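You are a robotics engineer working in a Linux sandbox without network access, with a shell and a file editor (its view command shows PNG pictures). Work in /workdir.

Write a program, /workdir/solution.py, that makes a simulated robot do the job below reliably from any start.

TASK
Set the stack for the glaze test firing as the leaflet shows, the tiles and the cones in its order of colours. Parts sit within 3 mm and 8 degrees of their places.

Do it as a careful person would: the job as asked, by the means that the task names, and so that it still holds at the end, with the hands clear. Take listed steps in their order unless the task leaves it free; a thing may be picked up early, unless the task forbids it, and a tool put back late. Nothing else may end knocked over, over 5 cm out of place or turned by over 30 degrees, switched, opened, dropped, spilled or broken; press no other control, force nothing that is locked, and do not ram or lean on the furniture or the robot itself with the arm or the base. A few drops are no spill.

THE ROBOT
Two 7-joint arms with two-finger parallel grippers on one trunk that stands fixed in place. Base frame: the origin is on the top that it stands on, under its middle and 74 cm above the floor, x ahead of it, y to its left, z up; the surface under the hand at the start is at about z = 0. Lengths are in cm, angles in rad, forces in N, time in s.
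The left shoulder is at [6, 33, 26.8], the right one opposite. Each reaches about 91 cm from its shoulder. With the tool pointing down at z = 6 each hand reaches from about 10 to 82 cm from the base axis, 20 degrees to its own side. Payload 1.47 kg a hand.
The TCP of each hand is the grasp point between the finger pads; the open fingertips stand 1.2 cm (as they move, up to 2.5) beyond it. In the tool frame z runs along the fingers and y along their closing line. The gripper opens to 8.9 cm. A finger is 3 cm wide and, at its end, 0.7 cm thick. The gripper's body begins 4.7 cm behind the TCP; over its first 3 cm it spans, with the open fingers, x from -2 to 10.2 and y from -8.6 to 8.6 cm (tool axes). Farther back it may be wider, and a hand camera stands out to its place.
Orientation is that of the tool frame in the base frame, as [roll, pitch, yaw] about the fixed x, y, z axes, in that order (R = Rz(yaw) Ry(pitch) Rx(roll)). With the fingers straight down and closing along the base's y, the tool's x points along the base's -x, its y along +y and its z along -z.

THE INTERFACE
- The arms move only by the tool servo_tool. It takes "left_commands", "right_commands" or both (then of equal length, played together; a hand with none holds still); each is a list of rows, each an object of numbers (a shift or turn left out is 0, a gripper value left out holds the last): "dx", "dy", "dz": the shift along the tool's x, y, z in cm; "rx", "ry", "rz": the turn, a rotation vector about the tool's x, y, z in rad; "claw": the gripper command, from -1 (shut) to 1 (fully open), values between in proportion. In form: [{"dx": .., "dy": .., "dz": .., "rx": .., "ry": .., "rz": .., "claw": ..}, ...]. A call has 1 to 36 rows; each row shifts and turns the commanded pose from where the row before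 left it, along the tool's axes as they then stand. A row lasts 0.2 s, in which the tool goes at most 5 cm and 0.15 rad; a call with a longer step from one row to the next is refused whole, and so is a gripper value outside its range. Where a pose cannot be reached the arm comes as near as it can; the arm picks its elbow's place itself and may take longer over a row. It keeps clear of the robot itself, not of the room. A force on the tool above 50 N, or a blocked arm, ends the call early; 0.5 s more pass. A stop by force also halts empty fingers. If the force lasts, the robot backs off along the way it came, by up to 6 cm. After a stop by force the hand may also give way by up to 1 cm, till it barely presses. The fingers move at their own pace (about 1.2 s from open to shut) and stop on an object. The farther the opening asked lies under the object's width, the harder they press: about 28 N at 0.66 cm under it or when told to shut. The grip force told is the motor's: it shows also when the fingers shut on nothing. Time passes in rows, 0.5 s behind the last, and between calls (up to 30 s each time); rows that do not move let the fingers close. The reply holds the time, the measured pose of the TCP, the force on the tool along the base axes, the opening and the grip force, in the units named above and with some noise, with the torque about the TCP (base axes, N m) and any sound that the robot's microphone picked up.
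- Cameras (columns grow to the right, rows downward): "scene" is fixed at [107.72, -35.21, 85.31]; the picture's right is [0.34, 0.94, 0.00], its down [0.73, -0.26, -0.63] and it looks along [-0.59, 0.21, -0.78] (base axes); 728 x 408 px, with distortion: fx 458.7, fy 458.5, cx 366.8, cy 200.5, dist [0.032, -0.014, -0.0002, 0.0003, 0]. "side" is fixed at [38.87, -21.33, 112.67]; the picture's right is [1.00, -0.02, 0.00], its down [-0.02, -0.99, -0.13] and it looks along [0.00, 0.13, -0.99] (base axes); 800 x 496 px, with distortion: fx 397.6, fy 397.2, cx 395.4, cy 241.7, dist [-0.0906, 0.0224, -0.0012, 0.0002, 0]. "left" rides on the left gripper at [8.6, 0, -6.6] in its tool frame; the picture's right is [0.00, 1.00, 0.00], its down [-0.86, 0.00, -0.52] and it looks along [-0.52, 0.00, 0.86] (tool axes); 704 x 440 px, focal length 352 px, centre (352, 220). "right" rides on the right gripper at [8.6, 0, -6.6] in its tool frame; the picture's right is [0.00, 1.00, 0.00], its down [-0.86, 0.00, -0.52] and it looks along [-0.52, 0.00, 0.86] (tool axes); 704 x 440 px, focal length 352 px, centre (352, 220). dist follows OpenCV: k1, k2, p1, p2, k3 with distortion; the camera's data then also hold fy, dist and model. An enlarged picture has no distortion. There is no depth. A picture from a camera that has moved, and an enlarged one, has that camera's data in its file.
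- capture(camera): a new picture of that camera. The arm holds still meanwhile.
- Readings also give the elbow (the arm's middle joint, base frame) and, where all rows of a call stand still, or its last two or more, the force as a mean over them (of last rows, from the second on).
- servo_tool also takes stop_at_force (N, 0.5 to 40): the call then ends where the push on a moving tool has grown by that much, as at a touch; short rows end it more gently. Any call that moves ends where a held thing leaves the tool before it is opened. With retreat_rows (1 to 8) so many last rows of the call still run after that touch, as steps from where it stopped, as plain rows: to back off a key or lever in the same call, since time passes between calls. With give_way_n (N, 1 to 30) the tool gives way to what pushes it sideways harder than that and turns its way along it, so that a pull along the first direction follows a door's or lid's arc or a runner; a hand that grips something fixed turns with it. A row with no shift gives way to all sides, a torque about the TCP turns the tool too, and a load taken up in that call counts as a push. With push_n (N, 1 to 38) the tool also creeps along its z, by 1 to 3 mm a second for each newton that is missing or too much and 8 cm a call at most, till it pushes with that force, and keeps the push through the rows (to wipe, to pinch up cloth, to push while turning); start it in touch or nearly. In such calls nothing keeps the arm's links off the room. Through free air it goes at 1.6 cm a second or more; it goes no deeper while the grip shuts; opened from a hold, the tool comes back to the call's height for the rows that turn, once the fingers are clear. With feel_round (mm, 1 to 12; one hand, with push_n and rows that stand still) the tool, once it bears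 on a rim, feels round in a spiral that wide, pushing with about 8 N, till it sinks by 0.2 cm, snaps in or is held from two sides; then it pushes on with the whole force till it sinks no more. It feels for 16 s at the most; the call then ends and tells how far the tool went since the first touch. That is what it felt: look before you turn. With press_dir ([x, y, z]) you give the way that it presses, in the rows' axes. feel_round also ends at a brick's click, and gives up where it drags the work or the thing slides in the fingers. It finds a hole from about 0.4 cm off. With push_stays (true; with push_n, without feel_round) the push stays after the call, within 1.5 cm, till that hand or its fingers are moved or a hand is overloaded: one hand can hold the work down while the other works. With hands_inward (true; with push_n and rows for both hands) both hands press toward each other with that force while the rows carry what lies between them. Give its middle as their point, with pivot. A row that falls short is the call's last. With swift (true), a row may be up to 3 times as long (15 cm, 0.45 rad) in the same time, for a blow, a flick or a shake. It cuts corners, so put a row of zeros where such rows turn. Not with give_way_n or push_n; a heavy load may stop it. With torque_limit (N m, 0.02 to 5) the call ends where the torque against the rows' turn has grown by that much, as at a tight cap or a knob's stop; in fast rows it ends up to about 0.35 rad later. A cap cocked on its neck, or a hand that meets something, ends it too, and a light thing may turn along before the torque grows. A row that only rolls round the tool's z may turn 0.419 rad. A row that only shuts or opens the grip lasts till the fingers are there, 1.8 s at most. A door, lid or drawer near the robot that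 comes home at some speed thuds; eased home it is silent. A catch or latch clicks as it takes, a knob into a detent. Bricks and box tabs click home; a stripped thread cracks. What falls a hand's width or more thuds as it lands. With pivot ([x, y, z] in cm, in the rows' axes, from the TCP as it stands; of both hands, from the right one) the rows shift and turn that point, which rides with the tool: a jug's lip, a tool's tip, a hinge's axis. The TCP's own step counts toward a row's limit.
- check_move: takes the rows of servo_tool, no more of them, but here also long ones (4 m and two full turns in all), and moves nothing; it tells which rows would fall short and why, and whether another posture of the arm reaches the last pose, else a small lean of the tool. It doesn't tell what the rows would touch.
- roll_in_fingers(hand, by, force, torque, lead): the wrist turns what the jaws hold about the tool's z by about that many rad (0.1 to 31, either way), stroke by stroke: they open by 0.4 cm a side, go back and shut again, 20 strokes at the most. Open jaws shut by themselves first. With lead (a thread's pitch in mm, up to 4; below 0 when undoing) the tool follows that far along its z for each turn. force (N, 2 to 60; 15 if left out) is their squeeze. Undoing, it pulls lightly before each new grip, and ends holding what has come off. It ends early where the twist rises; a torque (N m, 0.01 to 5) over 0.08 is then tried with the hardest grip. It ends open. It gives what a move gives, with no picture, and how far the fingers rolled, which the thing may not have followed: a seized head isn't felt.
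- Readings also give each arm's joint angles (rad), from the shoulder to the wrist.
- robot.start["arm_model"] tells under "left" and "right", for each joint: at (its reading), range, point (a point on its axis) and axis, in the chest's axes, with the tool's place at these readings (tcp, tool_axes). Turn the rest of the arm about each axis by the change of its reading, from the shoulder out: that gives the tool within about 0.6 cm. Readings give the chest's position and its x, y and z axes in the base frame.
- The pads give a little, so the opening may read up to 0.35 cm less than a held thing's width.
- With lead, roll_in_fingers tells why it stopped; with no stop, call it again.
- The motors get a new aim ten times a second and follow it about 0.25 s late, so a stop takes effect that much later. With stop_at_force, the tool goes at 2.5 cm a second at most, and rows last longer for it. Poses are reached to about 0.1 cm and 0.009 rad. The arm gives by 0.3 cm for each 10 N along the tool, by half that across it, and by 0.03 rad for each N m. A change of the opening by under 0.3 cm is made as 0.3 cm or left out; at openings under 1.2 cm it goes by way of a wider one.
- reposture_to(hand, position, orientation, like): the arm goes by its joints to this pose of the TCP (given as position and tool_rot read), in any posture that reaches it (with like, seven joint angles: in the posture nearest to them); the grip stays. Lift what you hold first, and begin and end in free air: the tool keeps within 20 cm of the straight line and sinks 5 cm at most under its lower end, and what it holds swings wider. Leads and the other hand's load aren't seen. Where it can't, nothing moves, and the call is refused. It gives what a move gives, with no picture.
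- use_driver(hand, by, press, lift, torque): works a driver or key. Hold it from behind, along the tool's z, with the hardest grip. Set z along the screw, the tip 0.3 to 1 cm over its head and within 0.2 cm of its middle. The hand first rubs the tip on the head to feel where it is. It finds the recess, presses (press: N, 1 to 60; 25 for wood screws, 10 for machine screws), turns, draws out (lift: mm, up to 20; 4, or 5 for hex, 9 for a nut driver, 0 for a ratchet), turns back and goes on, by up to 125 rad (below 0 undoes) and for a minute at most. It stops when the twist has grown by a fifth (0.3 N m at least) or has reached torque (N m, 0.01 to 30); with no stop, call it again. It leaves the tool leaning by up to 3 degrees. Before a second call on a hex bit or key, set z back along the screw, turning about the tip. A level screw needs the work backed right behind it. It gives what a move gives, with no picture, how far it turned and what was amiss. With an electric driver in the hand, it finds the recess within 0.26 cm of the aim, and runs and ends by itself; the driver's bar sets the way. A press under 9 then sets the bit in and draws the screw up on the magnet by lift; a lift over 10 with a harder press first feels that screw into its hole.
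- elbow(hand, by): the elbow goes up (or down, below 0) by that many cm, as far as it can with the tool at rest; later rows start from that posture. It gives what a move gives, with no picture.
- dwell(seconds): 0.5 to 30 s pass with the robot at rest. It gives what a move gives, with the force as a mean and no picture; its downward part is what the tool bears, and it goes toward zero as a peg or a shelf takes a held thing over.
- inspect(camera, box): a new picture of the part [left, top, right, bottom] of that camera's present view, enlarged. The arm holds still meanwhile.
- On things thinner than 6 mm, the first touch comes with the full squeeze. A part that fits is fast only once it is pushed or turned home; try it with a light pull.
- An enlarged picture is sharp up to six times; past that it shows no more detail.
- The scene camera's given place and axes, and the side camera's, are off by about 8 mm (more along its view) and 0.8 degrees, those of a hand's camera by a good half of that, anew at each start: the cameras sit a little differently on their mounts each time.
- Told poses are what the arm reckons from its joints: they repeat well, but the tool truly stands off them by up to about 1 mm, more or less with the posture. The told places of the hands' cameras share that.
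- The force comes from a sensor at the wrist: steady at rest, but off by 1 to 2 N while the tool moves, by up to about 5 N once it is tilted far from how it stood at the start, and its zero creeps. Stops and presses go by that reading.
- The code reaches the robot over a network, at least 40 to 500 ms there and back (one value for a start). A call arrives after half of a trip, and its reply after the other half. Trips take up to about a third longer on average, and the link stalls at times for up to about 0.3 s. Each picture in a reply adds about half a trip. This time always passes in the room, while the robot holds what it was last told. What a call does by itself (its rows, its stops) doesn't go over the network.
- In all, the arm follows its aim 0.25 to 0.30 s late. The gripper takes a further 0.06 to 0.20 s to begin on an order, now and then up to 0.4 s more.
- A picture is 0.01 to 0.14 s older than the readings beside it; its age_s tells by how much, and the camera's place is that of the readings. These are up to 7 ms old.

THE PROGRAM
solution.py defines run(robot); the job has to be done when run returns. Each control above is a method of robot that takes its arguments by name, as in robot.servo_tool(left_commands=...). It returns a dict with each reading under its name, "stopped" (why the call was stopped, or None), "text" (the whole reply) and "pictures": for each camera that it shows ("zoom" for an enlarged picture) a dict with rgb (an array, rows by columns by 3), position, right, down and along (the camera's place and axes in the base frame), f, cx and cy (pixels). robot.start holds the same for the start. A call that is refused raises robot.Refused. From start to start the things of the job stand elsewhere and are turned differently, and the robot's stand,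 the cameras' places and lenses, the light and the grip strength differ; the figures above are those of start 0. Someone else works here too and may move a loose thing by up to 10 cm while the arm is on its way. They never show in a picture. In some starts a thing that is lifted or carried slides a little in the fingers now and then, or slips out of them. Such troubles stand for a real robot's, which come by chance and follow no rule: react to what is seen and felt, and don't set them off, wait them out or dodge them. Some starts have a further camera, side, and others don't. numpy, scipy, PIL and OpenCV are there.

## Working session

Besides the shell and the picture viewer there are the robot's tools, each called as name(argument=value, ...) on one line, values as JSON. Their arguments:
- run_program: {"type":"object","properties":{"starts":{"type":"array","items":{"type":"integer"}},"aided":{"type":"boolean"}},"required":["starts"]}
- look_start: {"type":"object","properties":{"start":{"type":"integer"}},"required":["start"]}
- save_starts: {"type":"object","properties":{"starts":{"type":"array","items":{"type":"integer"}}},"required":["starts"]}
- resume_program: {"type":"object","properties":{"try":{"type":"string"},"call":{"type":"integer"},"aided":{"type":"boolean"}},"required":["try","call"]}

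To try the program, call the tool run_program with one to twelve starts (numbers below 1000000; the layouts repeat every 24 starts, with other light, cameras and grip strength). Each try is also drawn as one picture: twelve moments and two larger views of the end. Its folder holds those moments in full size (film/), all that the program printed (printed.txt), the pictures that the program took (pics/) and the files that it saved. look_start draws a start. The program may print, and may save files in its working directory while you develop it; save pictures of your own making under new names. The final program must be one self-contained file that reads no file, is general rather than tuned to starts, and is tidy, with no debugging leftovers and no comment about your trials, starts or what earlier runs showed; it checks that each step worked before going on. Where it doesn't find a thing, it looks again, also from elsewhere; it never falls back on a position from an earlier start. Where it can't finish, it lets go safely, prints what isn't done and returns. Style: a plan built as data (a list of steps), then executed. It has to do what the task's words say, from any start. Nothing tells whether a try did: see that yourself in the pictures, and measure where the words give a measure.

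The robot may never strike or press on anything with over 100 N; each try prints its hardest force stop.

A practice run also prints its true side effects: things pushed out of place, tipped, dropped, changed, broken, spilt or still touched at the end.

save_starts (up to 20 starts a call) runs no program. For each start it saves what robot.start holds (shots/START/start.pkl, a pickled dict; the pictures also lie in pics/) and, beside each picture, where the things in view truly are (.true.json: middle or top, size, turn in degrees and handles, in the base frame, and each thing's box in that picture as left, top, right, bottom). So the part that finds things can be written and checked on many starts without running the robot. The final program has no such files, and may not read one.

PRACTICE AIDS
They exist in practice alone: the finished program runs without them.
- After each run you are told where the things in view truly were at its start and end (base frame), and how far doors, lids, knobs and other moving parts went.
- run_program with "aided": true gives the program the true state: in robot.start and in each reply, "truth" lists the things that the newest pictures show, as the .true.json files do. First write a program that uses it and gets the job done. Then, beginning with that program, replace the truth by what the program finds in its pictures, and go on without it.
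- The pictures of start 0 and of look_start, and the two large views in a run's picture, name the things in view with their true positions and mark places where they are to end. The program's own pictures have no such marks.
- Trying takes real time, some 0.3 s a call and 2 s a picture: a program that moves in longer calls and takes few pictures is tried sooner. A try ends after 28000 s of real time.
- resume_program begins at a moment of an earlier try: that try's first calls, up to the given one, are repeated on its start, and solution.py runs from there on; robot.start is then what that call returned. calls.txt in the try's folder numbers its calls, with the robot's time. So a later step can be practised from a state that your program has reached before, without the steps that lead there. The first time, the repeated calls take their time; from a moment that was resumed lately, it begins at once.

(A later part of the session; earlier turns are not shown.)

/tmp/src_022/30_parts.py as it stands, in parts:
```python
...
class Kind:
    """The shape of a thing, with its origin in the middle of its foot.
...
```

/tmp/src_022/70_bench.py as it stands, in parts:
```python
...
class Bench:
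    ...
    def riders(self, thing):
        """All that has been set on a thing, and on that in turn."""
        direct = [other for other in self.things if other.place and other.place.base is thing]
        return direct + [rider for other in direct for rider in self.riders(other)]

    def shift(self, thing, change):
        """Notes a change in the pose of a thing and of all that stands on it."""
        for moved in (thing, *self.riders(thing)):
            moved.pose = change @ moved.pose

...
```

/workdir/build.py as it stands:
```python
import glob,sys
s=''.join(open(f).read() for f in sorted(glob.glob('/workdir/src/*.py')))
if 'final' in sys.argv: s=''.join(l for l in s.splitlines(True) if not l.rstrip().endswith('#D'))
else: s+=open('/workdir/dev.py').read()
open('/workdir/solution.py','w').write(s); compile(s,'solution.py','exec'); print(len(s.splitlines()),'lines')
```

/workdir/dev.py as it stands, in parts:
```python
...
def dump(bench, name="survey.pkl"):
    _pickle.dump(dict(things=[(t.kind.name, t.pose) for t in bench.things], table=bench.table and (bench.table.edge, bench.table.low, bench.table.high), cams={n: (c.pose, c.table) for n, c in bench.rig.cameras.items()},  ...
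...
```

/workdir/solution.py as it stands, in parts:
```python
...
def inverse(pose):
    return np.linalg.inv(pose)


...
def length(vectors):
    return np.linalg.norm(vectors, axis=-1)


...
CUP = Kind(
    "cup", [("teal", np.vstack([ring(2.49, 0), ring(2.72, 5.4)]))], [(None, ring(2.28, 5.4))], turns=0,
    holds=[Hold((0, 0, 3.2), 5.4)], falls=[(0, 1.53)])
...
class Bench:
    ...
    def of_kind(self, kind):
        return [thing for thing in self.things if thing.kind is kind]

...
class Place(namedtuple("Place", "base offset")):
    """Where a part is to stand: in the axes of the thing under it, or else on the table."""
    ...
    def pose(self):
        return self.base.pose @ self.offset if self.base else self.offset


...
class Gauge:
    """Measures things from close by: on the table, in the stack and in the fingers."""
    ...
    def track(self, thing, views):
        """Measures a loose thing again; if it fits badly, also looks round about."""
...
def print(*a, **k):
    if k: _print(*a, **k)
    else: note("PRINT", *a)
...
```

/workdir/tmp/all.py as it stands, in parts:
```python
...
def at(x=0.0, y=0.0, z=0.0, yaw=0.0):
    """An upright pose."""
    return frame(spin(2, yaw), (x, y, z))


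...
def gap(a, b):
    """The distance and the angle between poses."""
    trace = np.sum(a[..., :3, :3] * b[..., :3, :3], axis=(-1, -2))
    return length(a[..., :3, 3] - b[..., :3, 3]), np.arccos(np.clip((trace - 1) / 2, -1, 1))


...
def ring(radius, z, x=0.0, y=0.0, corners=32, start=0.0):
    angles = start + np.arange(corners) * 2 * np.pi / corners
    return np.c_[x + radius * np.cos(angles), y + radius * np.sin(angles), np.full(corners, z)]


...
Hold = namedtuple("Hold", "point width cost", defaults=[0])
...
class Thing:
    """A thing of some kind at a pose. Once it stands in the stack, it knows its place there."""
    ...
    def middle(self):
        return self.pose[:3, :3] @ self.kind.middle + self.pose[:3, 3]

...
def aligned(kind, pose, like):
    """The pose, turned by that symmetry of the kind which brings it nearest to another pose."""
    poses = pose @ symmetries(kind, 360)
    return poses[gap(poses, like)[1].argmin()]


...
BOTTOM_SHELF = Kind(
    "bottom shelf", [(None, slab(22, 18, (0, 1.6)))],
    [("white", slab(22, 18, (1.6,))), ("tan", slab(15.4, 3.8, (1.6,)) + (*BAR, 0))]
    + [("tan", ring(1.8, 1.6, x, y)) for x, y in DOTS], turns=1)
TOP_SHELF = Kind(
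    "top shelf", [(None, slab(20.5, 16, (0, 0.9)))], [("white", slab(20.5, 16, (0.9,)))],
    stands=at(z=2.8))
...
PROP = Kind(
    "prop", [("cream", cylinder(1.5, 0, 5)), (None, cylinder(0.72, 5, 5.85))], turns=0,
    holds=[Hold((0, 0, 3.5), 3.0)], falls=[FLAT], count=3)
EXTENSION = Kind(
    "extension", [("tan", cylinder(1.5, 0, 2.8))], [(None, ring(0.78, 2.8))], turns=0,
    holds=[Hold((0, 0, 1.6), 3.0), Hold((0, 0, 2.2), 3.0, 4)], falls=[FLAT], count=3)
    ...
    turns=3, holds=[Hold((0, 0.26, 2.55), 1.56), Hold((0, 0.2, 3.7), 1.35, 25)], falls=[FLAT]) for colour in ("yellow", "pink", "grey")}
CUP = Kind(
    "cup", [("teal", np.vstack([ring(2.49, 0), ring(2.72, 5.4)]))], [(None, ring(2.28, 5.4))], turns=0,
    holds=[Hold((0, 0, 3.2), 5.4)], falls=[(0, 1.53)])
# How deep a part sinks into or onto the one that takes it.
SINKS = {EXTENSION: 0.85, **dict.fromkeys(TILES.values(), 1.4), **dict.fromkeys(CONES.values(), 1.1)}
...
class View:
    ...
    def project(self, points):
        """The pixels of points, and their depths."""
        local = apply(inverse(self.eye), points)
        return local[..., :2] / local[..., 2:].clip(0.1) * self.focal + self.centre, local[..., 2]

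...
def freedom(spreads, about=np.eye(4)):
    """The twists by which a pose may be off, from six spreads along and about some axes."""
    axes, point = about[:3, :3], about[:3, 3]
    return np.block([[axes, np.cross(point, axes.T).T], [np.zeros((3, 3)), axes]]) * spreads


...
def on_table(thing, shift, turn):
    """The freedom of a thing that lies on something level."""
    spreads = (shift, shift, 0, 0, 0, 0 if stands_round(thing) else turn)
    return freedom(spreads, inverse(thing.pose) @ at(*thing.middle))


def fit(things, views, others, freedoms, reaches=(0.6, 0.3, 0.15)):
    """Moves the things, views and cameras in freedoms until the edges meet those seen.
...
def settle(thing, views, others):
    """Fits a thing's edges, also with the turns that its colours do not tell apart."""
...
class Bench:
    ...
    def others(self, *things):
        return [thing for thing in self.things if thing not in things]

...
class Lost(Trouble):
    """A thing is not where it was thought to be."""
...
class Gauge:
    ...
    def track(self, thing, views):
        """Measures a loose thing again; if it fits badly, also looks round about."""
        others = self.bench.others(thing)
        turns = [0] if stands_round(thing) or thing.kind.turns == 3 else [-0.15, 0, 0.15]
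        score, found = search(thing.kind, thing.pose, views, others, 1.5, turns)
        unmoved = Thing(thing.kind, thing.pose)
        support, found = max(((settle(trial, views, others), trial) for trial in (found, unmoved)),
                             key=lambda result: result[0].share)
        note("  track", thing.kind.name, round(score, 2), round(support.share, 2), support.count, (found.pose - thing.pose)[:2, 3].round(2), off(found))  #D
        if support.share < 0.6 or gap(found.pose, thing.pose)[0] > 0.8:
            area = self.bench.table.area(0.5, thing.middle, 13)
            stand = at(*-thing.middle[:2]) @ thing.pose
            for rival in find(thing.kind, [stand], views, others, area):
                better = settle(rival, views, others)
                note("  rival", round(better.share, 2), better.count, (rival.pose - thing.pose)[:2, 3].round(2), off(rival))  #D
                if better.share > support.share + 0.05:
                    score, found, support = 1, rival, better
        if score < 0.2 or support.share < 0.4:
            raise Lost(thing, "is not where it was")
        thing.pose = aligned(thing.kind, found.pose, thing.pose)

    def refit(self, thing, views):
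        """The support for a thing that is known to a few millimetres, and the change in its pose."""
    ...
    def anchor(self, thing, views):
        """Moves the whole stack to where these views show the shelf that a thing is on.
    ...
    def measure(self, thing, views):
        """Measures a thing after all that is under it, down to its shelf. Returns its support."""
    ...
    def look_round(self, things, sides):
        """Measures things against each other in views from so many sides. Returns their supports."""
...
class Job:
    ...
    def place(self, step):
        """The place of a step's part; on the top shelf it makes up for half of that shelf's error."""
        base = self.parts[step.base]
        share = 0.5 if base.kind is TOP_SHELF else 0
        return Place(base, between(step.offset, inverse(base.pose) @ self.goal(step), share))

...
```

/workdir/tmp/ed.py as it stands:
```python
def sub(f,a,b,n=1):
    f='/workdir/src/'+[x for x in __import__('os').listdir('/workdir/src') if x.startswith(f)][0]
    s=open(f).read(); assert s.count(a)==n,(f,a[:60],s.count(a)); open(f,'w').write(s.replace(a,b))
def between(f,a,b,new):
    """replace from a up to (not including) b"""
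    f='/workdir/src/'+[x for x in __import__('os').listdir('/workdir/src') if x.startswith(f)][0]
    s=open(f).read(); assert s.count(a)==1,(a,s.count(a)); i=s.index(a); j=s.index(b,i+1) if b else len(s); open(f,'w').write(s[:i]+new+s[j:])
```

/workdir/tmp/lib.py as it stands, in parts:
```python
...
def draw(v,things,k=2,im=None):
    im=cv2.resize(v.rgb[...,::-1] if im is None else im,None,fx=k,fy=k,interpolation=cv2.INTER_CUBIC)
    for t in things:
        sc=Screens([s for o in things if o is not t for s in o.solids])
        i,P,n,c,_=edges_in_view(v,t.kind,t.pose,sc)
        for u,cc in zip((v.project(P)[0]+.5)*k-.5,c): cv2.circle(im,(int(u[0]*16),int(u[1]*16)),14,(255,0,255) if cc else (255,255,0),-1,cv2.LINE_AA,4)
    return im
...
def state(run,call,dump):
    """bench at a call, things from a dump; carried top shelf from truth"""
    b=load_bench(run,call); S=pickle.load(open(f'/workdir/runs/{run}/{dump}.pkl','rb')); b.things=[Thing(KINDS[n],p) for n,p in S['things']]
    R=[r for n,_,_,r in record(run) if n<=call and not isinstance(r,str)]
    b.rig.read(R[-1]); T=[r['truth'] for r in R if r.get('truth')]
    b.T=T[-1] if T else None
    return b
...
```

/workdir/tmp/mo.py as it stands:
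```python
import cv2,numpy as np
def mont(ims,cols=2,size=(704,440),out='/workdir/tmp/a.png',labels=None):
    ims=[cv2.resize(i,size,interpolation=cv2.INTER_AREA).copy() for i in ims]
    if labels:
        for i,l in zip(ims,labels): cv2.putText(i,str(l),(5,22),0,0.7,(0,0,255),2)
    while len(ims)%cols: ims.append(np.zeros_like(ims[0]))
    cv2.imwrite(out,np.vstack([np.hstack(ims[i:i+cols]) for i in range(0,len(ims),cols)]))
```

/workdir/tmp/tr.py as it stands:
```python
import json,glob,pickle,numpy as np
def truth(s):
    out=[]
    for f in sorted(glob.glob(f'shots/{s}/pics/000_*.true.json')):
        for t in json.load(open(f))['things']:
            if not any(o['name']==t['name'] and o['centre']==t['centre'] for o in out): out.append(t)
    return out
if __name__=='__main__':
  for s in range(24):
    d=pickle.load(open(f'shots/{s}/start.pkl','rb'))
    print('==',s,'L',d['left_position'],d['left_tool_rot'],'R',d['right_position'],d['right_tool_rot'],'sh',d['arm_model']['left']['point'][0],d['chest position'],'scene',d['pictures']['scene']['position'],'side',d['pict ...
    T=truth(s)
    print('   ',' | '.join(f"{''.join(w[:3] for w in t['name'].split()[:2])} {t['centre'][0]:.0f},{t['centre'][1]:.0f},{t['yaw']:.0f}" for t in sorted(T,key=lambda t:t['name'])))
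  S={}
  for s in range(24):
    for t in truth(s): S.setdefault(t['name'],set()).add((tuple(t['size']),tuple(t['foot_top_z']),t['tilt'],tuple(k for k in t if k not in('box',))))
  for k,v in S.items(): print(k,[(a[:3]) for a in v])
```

```bash
cd /workdir/tmp && cat > e1.py <<'E'
from ed import *
between('80','    def measure(self, thing, views):','    def look_round(','''    def measure(self, thing, views):
        """Measures a thing after all that is under it, down to its shelf. Returns its support.

        A prop with its extension is measured as one, by the extension, which shows better.
        """
        if thing.kind in (BOTTOM_SHELF, TOP_SHELF):
            return self.anchor(thing, views)
        foot = thing.place.base if thing.kind is EXTENSION and thing.place else thing
        head = [foot, *self.bench.riders(foot)][-1] if foot.kind is PROP else foot
        if foot.place:
            self.measure(foot.place.base, views)
        support, change = self.refit(head, views)
        self.bench.shift(foot, change)
        foot.pose = at(*(head.pose - foot.pose)[:2, 3]) @ foot.pose
        return support

''')
E
python e1.py; cat ../src/70_bench.py
```

```text
# ------------------------------------------------------------------- what is on the table

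LEAFLET_HEIGHT, PART_HEIGHT = 27.0, 7.0
LOOSE_KINDS = [TOP_SHELF, SETTER, PLAQUE, CUP, *TILES.values(), PROP, EXTENSION, *CONES.values()]
MOUNT_SPREAD = (0.45, 0.45, 0.45, 0.008, 0.008, 0.008)
ARM_SPREAD = (0.07, 0.07, 0.07, 0.002, 0.002, 0.002)


class Bench:
    """What is known of the table and its things, and the arms' moves among them."""

    def __init__(self, rig):
        self.rig, self.table, self.things = rig, None, []
        self.floor = LEAFLET_HEIGHT         # the hands stay above all that is not found yet
        self.shunned = []                   # hands and tool poses with which there was trouble
        self.random = np.random.default_rng(0)
        self.first_views = {name: rig.view(name, rig.robot.start["pictures"][name])
                            for name in rig.cameras}
        self.views = list(self.first_views.values())

    def of_kind(self, kind):
        return [thing for thing in self.things if thing.kind is kind]

    def others(self, *things):
        return [thing for thing in self.things if thing not in things]

    def riders(self, thing):
        """All that has been set on a thing, and on that in turn."""
        direct = [other for other in self.things if other.place and other.place.base is thing]
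        return direct + [rider for other in direct for rider in self.riders(other)]

    def shift(self, thing, change):
        """Notes a change in the pose of a thing and of all that stands on it."""
        for moved in (thing, *self.riders(thing)):
            moved.pose = change @ moved.pose

    def space(self, hand, width, load, things, alone=False):
        """An arm's space among these things; if it is alone, the other arm will make way."""
        other = self.rig.arms[other_hand(hand)]
        solids = [*MAST, BEHIND, *other.column, *solids_of(things)]
        solids += wall_solids(self.table.edge) if self.table else []
        spheres = other.spheres(self.rig.posture(other_hand(hand))[None])[0][0], other.radii + 1.5
        if alone:
            spheres = other.shoulder[None], np.array([16.0])
        return Space(self.rig.arms[hand], solids, spheres, width, load, self.floor)

    def space_now(self, hand):
        things = self.things + self.rig.carried([other_hand(hand)])
        return self.space(hand, self.rig.width(hand), self.rig.loads[hand], things)

    def travel(self, hand, route):
        """Takes an arm to the last posture of a route, by other clear moves where these are not."""
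        direct = True
        for attempt in range(5):
            space, path = self.space_now(hand), np.array([self.rig.posture(hand), *route])
            if attempt or not space.passable(path[:-1], path[1:]).all():
                route = space.route(path[0], path[-1], self.random, direct)
            if route is None:
                raise Trouble(f"no clear way for the {hand} arm")
            for n, posture in enumerate(route):
                if n and not space.passable(self.rig.posture(hand)[None], posture[None])[0]:
                    break
                try:
                    stopped = (self.rig.swing if attempt < 3 else self.rig.slew)(hand, posture)
                except Trouble:
                    direct = False
                    break
                if stopped:
                    raise Trouble(f"the {hand} arm was stopped: {stopped}")
            else:
                return
        raise Trouble(f"the {hand} arm does not get there")

    def make_way(self, hand, points):
        """Moves an arm well clear of the points, unless it is so already."""
        arm, draw, count = self.rig.arms[hand], self.random.uniform, 500
        now, space, points = self.rig.posture(hand), self.space_now(hand), cKDTree(points)

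        def apart(q):
            return points.query(arm.spheres(q)[0][:, arm.links > 2])[0].min(1)

        if apart(now[None]) > 20:
            return
        places = arm.shoulder + np.c_[draw(-30, 70, count), draw(-40, 40, count), draw(-5, 40, count)]
        tools = frame(pointing(draw(-np.pi, np.pi, count), draw(0, 0.8, count)), places)
        q = arm.postures(tools[space.hand_room(tools) > TRAVEL_ROOM + 0.5], 10)[1]
        q = q[easy(arm, q)]
        q = q[(space.arm_room(q) > 3) & (apart(q) > apart(now[None]) + 2)]
        merit = apart(q).clip(max=26) - 1.5 * travel_time(q, now)
        for posture in q[np.argsort(-merit)][:18:3]:
            route = space.route(now, posture, self.random)
            if route:
                note("  make way", hand, apart(now[None]).round(), apart(posture[None]).round())  #D
                self.travel(hand, route)
                return

    def clear_for(self, hand, path):
        """Has the other arm make way for an arm that will pass through these postures."""
        arm = self.rig.arms[hand]
        centres, tools = arm.spheres(np.vstack([np.linspace(a, b, 8) for a, b in itertools.pairwise(path)]))
        points = [centres[:, arm.links > 2].reshape(-1, 3)]
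        if self.rig.loads[hand]:
            load = self.rig.loads[hand]
            points.append(apply(tools @ load.pose, load.kind.corners[:8]).reshape(-1, 3))
        self.make_way(other_hand(hand), np.vstack(points))

    def go(self, leg):
        """Takes a hand along a leg, to the outer end of its station."""
        self.clear_for(leg.hand, [self.rig.posture(leg.hand), *leg.route, leg.station.posture,
                                  leg.station.empty_posture])
        self.travel(leg.hand, leg.route)

    def viewpoints(self, hand, points, needs, distances, yaw, wider):
        """Postures for a look at the points, with how much of their needs each would meet.

        wider (0 to 1) also lets in nearer, farther and flatter looks.
        """
        arm, space, draw = self.rig.arms[hand], self.space_now(hand), self.random.uniform
        count = 70
        yaws = draw(-np.pi, np.pi, count) if yaw is None else yaw + draw(-0.4, 0.4, count)
        eyes = frame(pointing(yaws, draw(-0.6, 0.3 + 0.7 * wider, count), draw(-0.3, 0.3, count))) @ HAND_CAMERA
        aims = points[self.random.choice(len(points), count, p=needs / needs.sum())]
        middle = np.average(points, 0, needs)
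        aims = middle + (aims - middle) * draw(0, 1, (count, 1)) * (np.ptp(points) > 0)
        far = draw(distances[0] - 4 * wider, distances[1] + 12 * wider, (count, 1))
        eyes[:, :3, 3] = aims - far * (eyes[:, :3, :3] @ (0, -0.15, 1))
        tools = eyes @ inverse(HAND_CAMERA)
        tools = tools[space.hand_room(tools) > TRAVEL_ROOM + 0.5]
        index, q = arm.postures(tools, 16)
        index, q = index[easy(arm, q)], q[easy(arm, q)]
        good = space.arm_room(q) > 3 if len(q) else []
        index, q = index[good], q[good]
        times = travel_time(q, self.rig.posture(hand))
        things = Screens(solids_of(self.things))
        for n in np.unique(index):
            best = np.where(index == n, times, np.inf).argmin()
            view = copy.copy(self.first_views[hand])
            view.told, view.screens = tools[n] @ HAND_CAMERA, self.rig.screens(hand, q[best])
            met = shown(view, points, things) @ needs
            if met:
                yield met / (1 + 0.04 * times[best]), hand, q[best]

    def look_over(self, points, needs, distances, hands=HANDS, yaw=None):
        """Goes to where a hand camera shows the points best; returns its view, or None."""
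        options = []
        for wider in (0, 0.5, 1, 1):
            options += [option for hand in hands if not self.rig.loads[hand] and len(options) < 8
                        for option in self.viewpoints(hand, points, needs, distances, yaw, wider)]
        for _, hand, posture in sorted(options, key=lambda option: -option[0])[:8]:
            route = self.space_now(hand).route(self.rig.posture(hand), posture, self.random)
            if route:
                try:
                    self.travel(hand, route)
                    return self.rig.view(hand)
                except Trouble as trouble:
                    print(f"Choosing another viewpoint: {trouble}.")
        return None

    def look_at(self, things, distances, hands=HANDS, yaw=None):
        points = np.vstack([apply(thing.pose, thing.kind.corners) + (0, 0, 0.3) for thing in things])
        points = points[::len(points) // 200 + 1]
        return self.look_over(points, np.ones(len(points)), distances, hands, yaw)

    def measure_table(self):
        """Balances the cameras and measures the table from all views so far."""
        for camera in self.rig.cameras.values():
            camera.balance([view for view in self.views if view.camera is camera])
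        views = [view for view in self.views if view.camera.table is not None]
        self.table = measure_table(views) or self.table
        return self.table

    def hand_views(self):
        return [view for view in self.views if view.camera is not self.rig.cameras["scene"]
                and view.camera.table is not None]

    def find_wall(self):
        """Finds the wall in the first pictures; if need be the wrists turn to look around."""
        for hand in HANDS:
            tool = self.rig.tool(hand)
            if tool[2, 3] < self.floor + 5:
                self.rig.glide(hand, [at(z=self.floor + 5 - tool[2, 3]) @ tool], 3)
        turns = {hand: -1.5 * np.sign(self.rig.posture(hand)[6]) for hand in HANDS}
        for hand in HANDS * 3:
            if self.measure_table():
                return
            self.rig.swing(hand, self.rig.posture(hand) + np.eye(7)[6] * turns[hand])
            self.views.append(self.rig.view(hand))
        raise Trouble("the table's back edge is not seen")

    def cover(self, views, times, distances, most, area=None):
        """Adds views until an area, or all of the table within reach, is seen so many times."""
        left = np.inf
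        for _ in range(most):
            points = (self.table.area(3) if area is None else area).reshape(-1, 3) + (0, 0, 2)
            reach = np.min([length(points - arm.shoulder) for arm in self.rig.arms.values()], 0)
            weights = (reach < 105) / (1 + (length(points - (40, 0, 0)) / 60) ** 6)
            things = Screens(solids_of(self.of_kind(LEAFLET)))
            count = sum((shown(view, points, things) for view in views), np.zeros(len(points)))
            needs = weights * (count < times) * 0.4 ** count / weights.sum()
            note("cover", len(views), round(needs.sum(), 3))  #D
            if needs.sum() < 0.04 or 0.2 > needs.sum() > left - 0.015:
                break
            left = needs.sum()
            view = self.look_over(points, needs, distances)
            if view:
                views.append(view)
                self.views.append(view)
            if not self.things:
                self.measure_table()
        return views

    def add(self, kind):
        """Finds as many things of a kind as are still missing. Returns whether all are there."""
        missing = kind.count - len(self.of_kind(kind))
        stand, turns = kind.stands, None
        if kind is LEAFLET:
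            stand, turns = at(yaw=yaw_of(self.table.edge) - np.pi / 2), [-0.14, 0, 0.14]
        if missing:
            area = self.table.area(0.5 if kind.radius < 10 else 1.5)
            found = find(kind, [stand], self.hand_views(), self.things, area, missing, turns)
            note("add", kind.name, [(*t.pose[:3, 3].round(2), round(np.degrees(yaw_of(t.pose)), 1), round(t.score, 2)) for t in found])  #D
            self.things += found
        return len(self.of_kind(kind)) == kind.count

    def add_all(self, kinds):
        """Finds the things, with further views from elsewhere for as long as some are missing."""
        for _ in range(4):
            missing = [kind.name for kind in kinds if not self.add(kind)]
            if not missing:
                return
            self.cover([], 1, (30, 45), 6)
        raise Trouble(f"not found: {', '.join(missing)}")

    def sought(self, thing, views, reach):
        """The thing as the views show it within reach of where it was, standing or lying; or None."""
        area = self.table.area(0.5, thing.middle, reach)
        bases = [base for base in self.things if base.kind in (BOTTOM_SHELF, TOP_SHELF, RACK)
                 and length((base.middle - thing.middle)[:2]) < reach + base.kind.radius]
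        matches = find(thing.kind, [at(*-thing.middle[:2]) @ thing.pose] * bool(thing.place)
                       + resting_poses(thing.kind), views, self.things, area, 3)
        for base in bases:
            stands = at(z=base.pose[2, 3] + base.kind.height) @ np.array(resting_poses(thing.kind))
            matches += [match for match in find(thing.kind, stands, views, self.things, area)
                        if base.solids[0].distance(np.array([(*match.middle[:2], base.middle[2])])) < 0]
        results = []
        for match in matches:
            leaning = Thing(thing.kind, match.pose)
            free = freedom((1, 1, 1, 0.3, 0.3, 0.3), frame(position=thing.kind.middle))
            share = fit([leaning], views, self.things, {leaning: free}, (0.8, 0.6, 0.4, 0.3, 0.15, 0.15))[leaning].share
            results += [(share - 0.12, leaning), (settle(match, views, self.things).share, match)]
        note("  sought", [(*t.middle.round(1), t.pose[2, 2].round(1), round(s, 2)) for s, t in results])  #D
        share, found = max(results, key=lambda result: result[0], default=(0, None))
        return found if share > 0.45 else None

    def relocate(self, thing):
        """Looks for a thing that is not where it was, first round that place and then farther."""
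        moved = [thing, *self.riders(thing)]
        self.things, self.floor, views = self.others(*moved), PART_HEIGHT, []
        try:
            for reach in (13, 13, 30, np.inf):
                self.cover(views, 3 + len(views) * (reach < 20), (26, 38), 4, self.table.area(2, thing.middle, reach))
                found = views and self.sought(thing, views, reach)
                if found:
                    break
            else:
                raise Trouble(f"the {thing.kind.name} is not found again")
        finally:
            self.things, self.floor = self.things + moved, 0.0
        pose = aligned(thing.kind, found.pose, thing.pose)
        note("relocated", thing.kind.name, (pose - thing.pose)[:3, 3].round(1), pose[2, 2].round(1), off(found))  #D
        if not np.allclose(pose[2], thing.pose[2], atol=0.3):
            thing.place = None
        self.shift(thing, pose @ inverse(thing.pose))

    def calibrate(self):
        """Learns how each hand camera sits on its mount, from all round the marked shelf."""
        shelf, close = self.of_kind(BOTTOM_SHELF)[0], []
        for hand in HANDS:
            self.make_way(other_hand(hand), shelf.middle + grid(12, 1) + (0, 0, 35))
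            for yaw in np.arange(4) * np.pi / 2:
                view = self.look_at([shelf], (22, 32), [hand], yaw)
                close += [view] if view else []
        self.views += close
        views = self.hand_views()
        freedoms = {self.rig.cameras[hand]: freedom(MOUNT_SPREAD) for hand in HANDS}
        freedoms[shelf] = on_table(shelf, 3, 0.3)
        fit([shelf], views, self.things, freedoms, (1.5, 1.2, 0.8, 0.5))
        freedoms.update({view: freedom(ARM_SPREAD) for view in views})
        support = fit([shelf], views, self.things, freedoms, (0.4, 0.3, 0.15, 0.15))[shelf]
        note("calibrated", len(close), support, [(c.pose[:3, 3].round(2), rotation_vector(c.pose[:3, :3]).round(4)) for c in self.rig.cameras.values()], shelf.pose[:2, 3], np.degrees(yaw_of(shelf.pose)))  #D
        if support.share < 0.4:
            raise Trouble("the marked shelf is not seen clearly")

    def add_furniture(self):
        """Adds what the parts sit on, and the empty stand for the cones."""
        tiles = [self.of_kind(kind)[0].pose for kind in TILES.values()]
        rack = Thing(RACK, at(*np.median(tiles, 0)[:2, 3], yaw=yaw_of(tiles[0])))
        settle(rack, self.hand_views(), self.things)
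        rest = Thing(SHELF_REST, self.of_kind(TOP_SHELF)[0].pose @ inverse(TOP_SHELF.stands))
        self.things += [rack, rest]
        self.add(CONE_STAND)

    def read_order(self, kinds, places):
        """The order of colours in which the leaflet draws some parts at these places."""
        leaflet = self.of_kind(LEAFLET)[0]
        sheet = leaflet.pose @ SHEET_AXES
        points, views = apply(sheet, np.c_[places, (0, 0, 0)]), self.hand_views()
        for _ in range(6):
            order = drawn_order(kinds, points, sheet, views)
            if order:
                return order
            view = self.look_over(points - 0.4 * sheet[:3, 2], np.ones(3), (24, 42),
                                  yaw=yaw_of(leaflet.pose) + np.pi / 2)
            views = [self.rig.enlarged(view, points[1])] if view else []
        raise Trouble("the leaflet is not legible")

    def survey(self):
        """Finds the wall, the leaflet and all parts, and calibrates the hand cameras."""
        self.find_wall()
        self.cover(self.hand_views(), 2, (42, 60), 9)
        self.add_all([LEAFLET, BOTTOM_SHELF])
        self.floor = PART_HEIGHT
        self.calibrate()
        settle(self.of_kind(LEAFLET)[0], self.hand_views(), self.things)
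        self.add_all(LOOSE_KINDS)
        self.add_furniture()
        self.floor = 0.0


def drawn_order(kinds, points, sheet, views):
    """The order of the kinds whose colours best match the points on a sheet, if it is plain."""
    hues = {colour: np.mean(COLOURS[colour][1], 0)[:2] for colour in kinds}
    mean = np.mean(list(hues.values()), 0)
    around = grid(0.08, 1) @ sheet[:3, :3].T
    scores = dict.fromkeys(itertools.permutations(kinds), 0.0)
    for view in views:
        rays = points - view.eye[:3, 3]
        sharpness = (rays @ sheet[:3, 2] / length(rays) ** 2).min() * view.focal[0]
        if sharpness > 6 and view.sees((points[:, None] + 8 * around).reshape(-1, 3)).all():
            rgb = pick(view.rgb, view.project(points[:, None] + around)[0]).mean(1)
            seen = tones(rgb / view.camera.table * 100)[:, :2]
            seen -= seen.mean(0)
            for order in scores:
                wanted = np.array([hues[colour] - mean for colour in order])
                scores[order] = max(scores[order], np.sum(seen * wanted)
                                    / (np.linalg.norm(wanted) * (np.linalg.norm(seen) + 0.02)))
    note("order", {"".join(c[0] for c in o): round(s, 2) for o, s in scores.items()})  #D
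    second, best = sorted(scores, key=scores.get)[-2:]
    plain = scores[best] > max(0.8, scores[second] + 0.1)
    return [kinds[colour] for colour in best] if plain else None


def shown(view, points, things):
    """Which points a view shows from near and steeply enough."""
    eye = view.eye[:3, 3]
    far = length(points - eye)
    return view.sees(points, things) & (far < 75) & (eye[2] > 2 + 0.55 * far)
```

```bash
cd /workdir/tmp && cat > t62.py <<'E'
from lib import *
b=state('025_start58',439,'after_check of the plaque'); g=Gauge(b); cup=b.of_kind(CUP)[0]; print(cup.pose[:3,3]); g.track(cup,[b.views[-1]]); print(cup.pose[:3,3])
b=state('025_start52',262,'after_extension 2'); g=Gauge(b); B=b.of_kind(BOTTOM_SHELF)[0]
props=b.of_kind(PROP)
for p in props: p.place=Place(B,inverse(B.pose)@p.pose)
exts=b.of_kind(EXTENSION)
free=[p for p in props if not any(length((e.pose-p.pose)[:2,3])<1 for e in exts)]
for e in exts:
    p=min(props,key=lambda p:length((e.pose-p.pose)[:2,3]))
    if e.pose[2,3]<1: p=free[0]; e.pose=p.pose@at(.1,.1,5); E,P=e,p
    e.place=Place(p,at(z=5))
print(g.measure(E,[b.views[-1]]),E.pose[:3,3],P.pose[:3,3]); print(g.measure(P,[b.views[-1]]),E.pose[:3,3],P.pose[:3,3]); print([t['centre'] for t in b.T if 'prop' in t['name']])
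E
python t62.py; cd ..; python build.py; grep -n "^DROP" solution.py
```

```text
[ 17.359 -22.378   0.   ]
  track cup 0.48 0.39 198 [-0.38 -0.64] 
    cup [(17.0, -23.0, 0.92), (17.0, -23.0, 0.63)]
  rival 0.39 198 [-0.38 -0.64] 
2714 lines
2673:DROP = 0.0Traceback (most recent call last):
  File "/workdir/tmp/t62.py", line 2, in <module>
    b=state('025_start58',439,'after_check of the plaque'); g=Gauge(b); cup=b.of_kind(CUP)[0]; print(cup.pose[:3,3]); g.track(cup,[b.views[-1]]); print(cup.pose[:3,3])
                                                                                                                      ~~~~~~~^^^^^^^^^^^^^^^^^^^
  File "/workdir/tmp/all.py", line 2061, in track
    raise Lost(thing, "is not where it was")
lib.Lost: the cup is not where it was
```

```bash
cd /workdir/tmp && cat > t63.py <<'E'
from lib import *
b=state('025_start58',439,'after_check of the plaque'); cup=b.of_kind(CUP)[0]; v=b.views[-1]; ims=[draw(v,[cup],1)]
t=Thing(CUP,cup.pose); print(fit([t],[v],b.others(cup),{t:on_table(t,.2,.05)},(.4,.2,.15)),t.pose[:3,3]); ims.append(draw(v,[t],1))
t=Thing(CUP,cup.pose); print(settle(t,[v],b.others(cup)),t.pose[:3,3]); ims.append(draw(v,[t],1))
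ims.append(draw(b.views[-2],[cup],1))
mont(ims,2,(704,440))
E
python t63.py
```

```text
{<lib.Thing object at 0x7fd8a2830ad0>: Support(share=0.46213204311143047, count=198)} [ 17.22  -22.473   0.   ]
Support(share=0.3190814514705081, count=198) [ 17.055 -22.842   0.   ]
```

View /workdir/tmp/a.png

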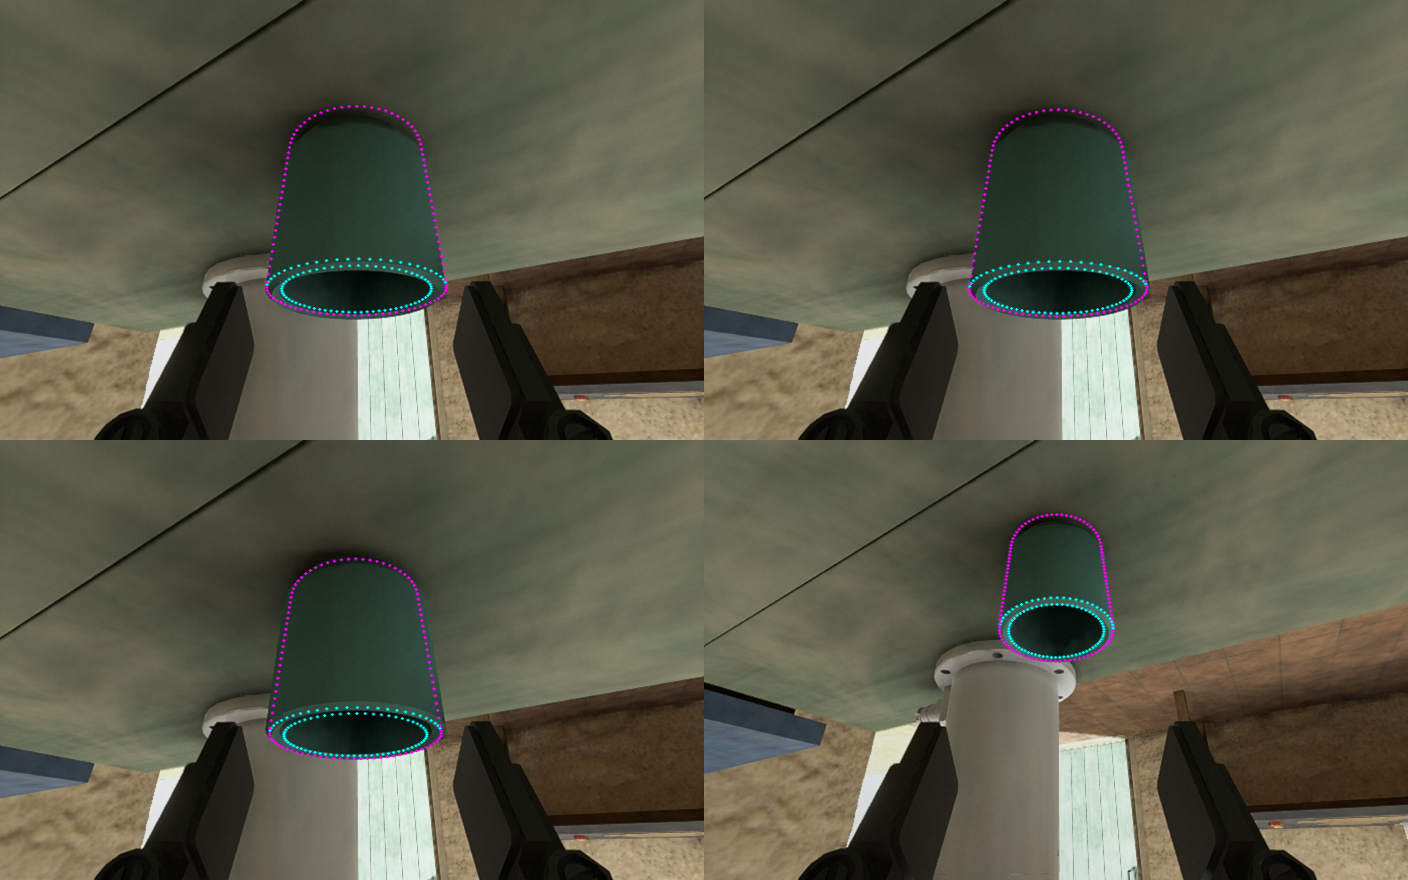

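```bash
cd /workdir/tmp && cat > t63.py <<'E'
from lib import *
ims=[]
for run,call in (('025_start58',439),('025_start58',453),('025_start53',474),('025_start53',477)):
    b=state(run,call,'after_check of the plaque'); cup=b.of_kind(CUP)[0]; v=b.views[-1]
    t=Thing(CUP,cup.pose); print(fit([t],[v],b.others(cup),{t:freedom((.3,.3,.3,0,0,0))},(.4,.3,.2,.15))[t],t.pose[:3,3])
    g=np.clip((v.rgb[...,::-1]/255.)**.5*300,0,255).astype(np.uint8)
    im=draw(v,[t],3,g); u=(v.project(t.middle[None])[0][0]*3).astype(int); x=max(u[0]-350,0); y=max(u[1]-350,0); ims.append(im[y:y+700,x:x+700])
mont(ims,2,(600,600))
E
python t63.py
```

```text
Support(share=0.6682603058436889, count=198) [ 17.391 -22.27    0.114]
Support(share=0.6831037623741385, count=198) [ 17.387 -22.26    0.124]
Support(share=0.8114195930974476, count=198) [15.414  0.841  0.079]
Support(share=0.7052159433475855, count=161) [15.416  0.883  0.075]
```

View /workdir/tmp/a.png

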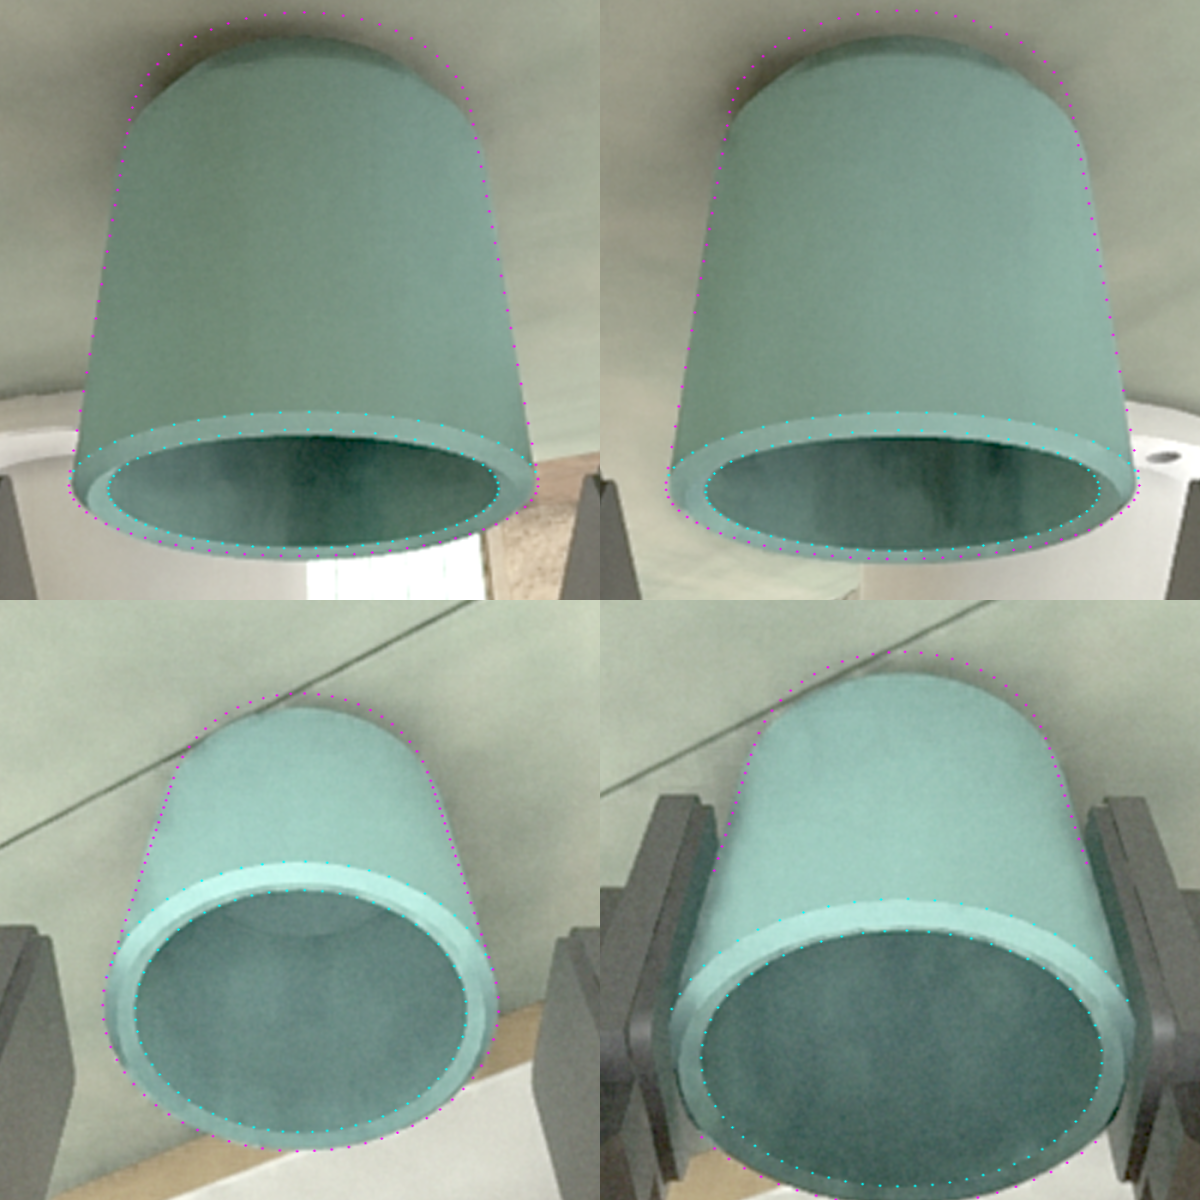

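```bash
cd /workdir/tmp && sed -n 1,58p ../src/30_parts.py && cat > t64.py <<'E'
from lib import *
import re
V=[]
for s in (48,49,50,51,52,53,54,55,57,58,59,60):
    run=f'025_start{s}'; calls=[int(l[1:].split()[0]) for l in open(f'/workdir/runs/{run}/log.txt') if 'track cup' in l][-2:]
    if s==58: calls=[437,439]
    b=state(run,calls[-1],'after_check of the plaque'); cup=b.of_kind(CUP)[0]; vs=b.views[-2:]
    for v in vs: v.bins
    V.append((vs,cup.pose,b.others(cup)))
pickle.dump(None,open('/dev/null','wb'))
def mk(p):
    r0,r1,z1,r2,z2,r3,z3,r4=p
    return Kind("cup",[("teal",np.vstack([ring(r0,0),ring(r1,z1),ring(r2,z2),ring(r3,z3)]))],[(None,ring(r4,z3))],turns=0)
def score(k,show=False):
    out=[]
    for vs,pose,oth in V:
        t=Thing(k,pose); fr={t:freedom((.3,.3,0,0,0,0))}; fr.update({v:freedom((0.03,0.03,0.03,0,0,0)) for v in vs}); P=[v.pose for v in vs]
        out.append(fit([t],vs,[],fr,(.3,.2,.15))[t].share)
        for v,q in zip(vs,P): v.pose=q
    if show: print(np.round(out,2))
    return np.mean(out)
print(score(CUP,True))
p=np.array([2.2,2.55,.5,2.7,5.45,2.5,5.6,2.28]); best=score(mk(p),True)
for step in (.08,.04,.02):
  for rep in range(2):
    for i in range(8):
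        for d in (step,-step):
            q=p.copy(); q[i]+=d*(2 if i in (0,2) else 1); s=score(mk(q))
            if s>best: best,p=s,q; break
  print(p,best,flush=True)
score(mk(p),True)
E
time python t64.py
```

```text
# --------------------------------------------------------------------------- the things

# Points along the edges of convex patches: the edge's direction, its two faces, and the
# middle, number and colour of its patch.
Edges = namedtuple("Edges", "points lines faces middles patches colours")


def edges_of(patches):
    rows = []
    for number, (colour, corners) in enumerate(patches):
        middle = corners.mean(0)
        if np.ptp(corners[:, 2]) == 0:
            corners = np.vstack([corners, middle - (0, 0, 0.002)])
        hull = ConvexHull(corners)
        spacing = max(0.25, np.ptp(corners, axis=0).max() / 40)
        for face, k in itertools.product(range(len(hull.simplices)), range(3)):
            faces = hull.equations[[face, hull.neighbors[face, k]]]
            if face < hull.neighbors[face, k] and faces[0, :3] @ faces[1, :3] < 0.9995:
                a, b = corners[np.delete(hull.simplices[face], k)]
                count = max(1, round(length(b - a) / spacing))
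                rows += [(a + (b - a) * (n + 0.5) / count, (b - a) / length(b - a), faces, middle,
                          number, colour or "") for n in range(count)]
    return Edges(*map(np.array, zip(*rows)))


# Where the jaws take a thing: a point between the pads, its width there along y, and how
# much worse this is than the best place.
Hold = namedtuple("Hold", "point width cost", defaults=[0])


class Kind:
    """The shape of a thing, with its origin in the middle of its foot.

    pieces and marks are (colour, corners), and bulk is what takes up room if the pieces do
    not. turns counts the turns about z that leave it the same (0: it is round); stands is its
    pose before the job, and falls are the turns (axis, angle) with which it may lie after a fall.
    """

    def __init__(self, name, pieces, marks=(), turns=2, holds=(), stands=at(), falls=(), count=1, bulk=()):
        self.name, self.turns, self.holds = name, turns, holds
        self.falls = falls
        self.stands, self.count = stands, count
        self.solids = [Solid(corners) for corners in bulk or [corners for _, corners in pieces]]
        self.edges = edges_of([*pieces, *marks])
        self.corners = np.vstack([corners for _, corners in pieces])
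        self.height = self.corners[:, 2].max()
        self.middle = np.array([0, 0, self.height / 2])
        self.radius = length(self.corners - self.middle).max()
        self.patches = [(colour, corners) for colour, corners in (*pieces, *marks) if colour]

    def skin(self):
        return skin(self.solids, max(1.2, self.radius / 6))


class Thing:
    """A thing of some kind at a pose. Once it stands in the stack, it knows its place there."""

[0.81 0.82 0.8  0.9  0.77 0.81 0.76 0.79 0.81 0.73 0.81 0.88]
0.8074324273071077
[0.72 0.65 0.75 0.91 0.64 0.78 0.65 0.67 0.74 0.62 0.75 0.92]
[2.2  2.55 0.82 2.7  5.53 2.58 5.52 2.28] 0.8945835709156257
[2.04 2.59 0.98 2.7  5.53 2.58 5.52 2.28] 0.9286404841839025
[2.   2.59 0.94 2.7  5.51 2.58 5.52 2.28] 0.9351290600403641
[0.95 0.93 0.96 0.96 0.88 0.96 0.88 0.95 0.95 0.87 0.96 0.98]
real	1m21.625s
user	1m24.055s
sys	0m2.049s
```

```bash
cd /workdir/tmp && cat > e1.py <<'E'
from ed import *
between('30','CUP = Kind(','# How deep','''CUP = Kind(
    "cup", [("teal", np.vstack([ring(2.0, 0), ring(2.59, 0.94), ring(2.7, 5.5)]))], [(None, ring(2.28, 5.5))],
    turns=0, holds=[Hold((0, 0, 3.2), 5.4)], falls=[(0, 1.547)])
''')
sub('80','''        if score < 0.2 or support.share < 0.4:
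            raise Lost(thing, "is not where it was")
        thing.pose = aligned(thing.kind, found.pose, thing.pose)
''','''        if score > 0.2 and support.share > 0.4:
            thing.pose = aligned(thing.kind, found.pose, thing.pose)
        elif score < 0.4 or gap(found.pose, thing.pose)[0] > 0.8:
            raise Lost(thing, "is not where it was")
''')
sub('80','''        """Measures a loose thing again; if it fits badly, also looks round about."""
''','''        """Measures a loose thing again; if it fits badly, also looks round about.

        If its edges show badly but its colours tell that it is still there, its pose is kept.
        """
''')
E
python e1.py; python t62.py; cd ..; python build.py
```

```text
[ 17.359 -22.378   0.   ]
  track cup 0.58 0.81 198 [0.03 0.1 ] 
[ 17.389 -22.275   0.   ]
  refit bottom shelf 0.94 308 [ 0.01 -0.02] 
  refit extension 0.89 86 [-0.02  0.13] 
Support(share=0.8863884944661184, count=86) [ 23.349 -26.539   6.6  ] [ 23.349 -26.539   1.6  ]
  refit bottom shelf 0.94 307 [-0.  0.] 
  refit extension 0.88 86 [0. 0.] 
Support(share=0.8806184041951556, count=86) [ 23.349 -26.538   6.6  ] [ 23.349 -26.538   1.6  ]
[[36.0, -18.7, 4.6], [35.9, -18.7, 8.0], [23.9, -9.9, 4.6], [23.3, -26.5, 8.0], [23.3, -26.5, 4.6], [23.9, -9.9, 8.0]]
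2718 lines
```

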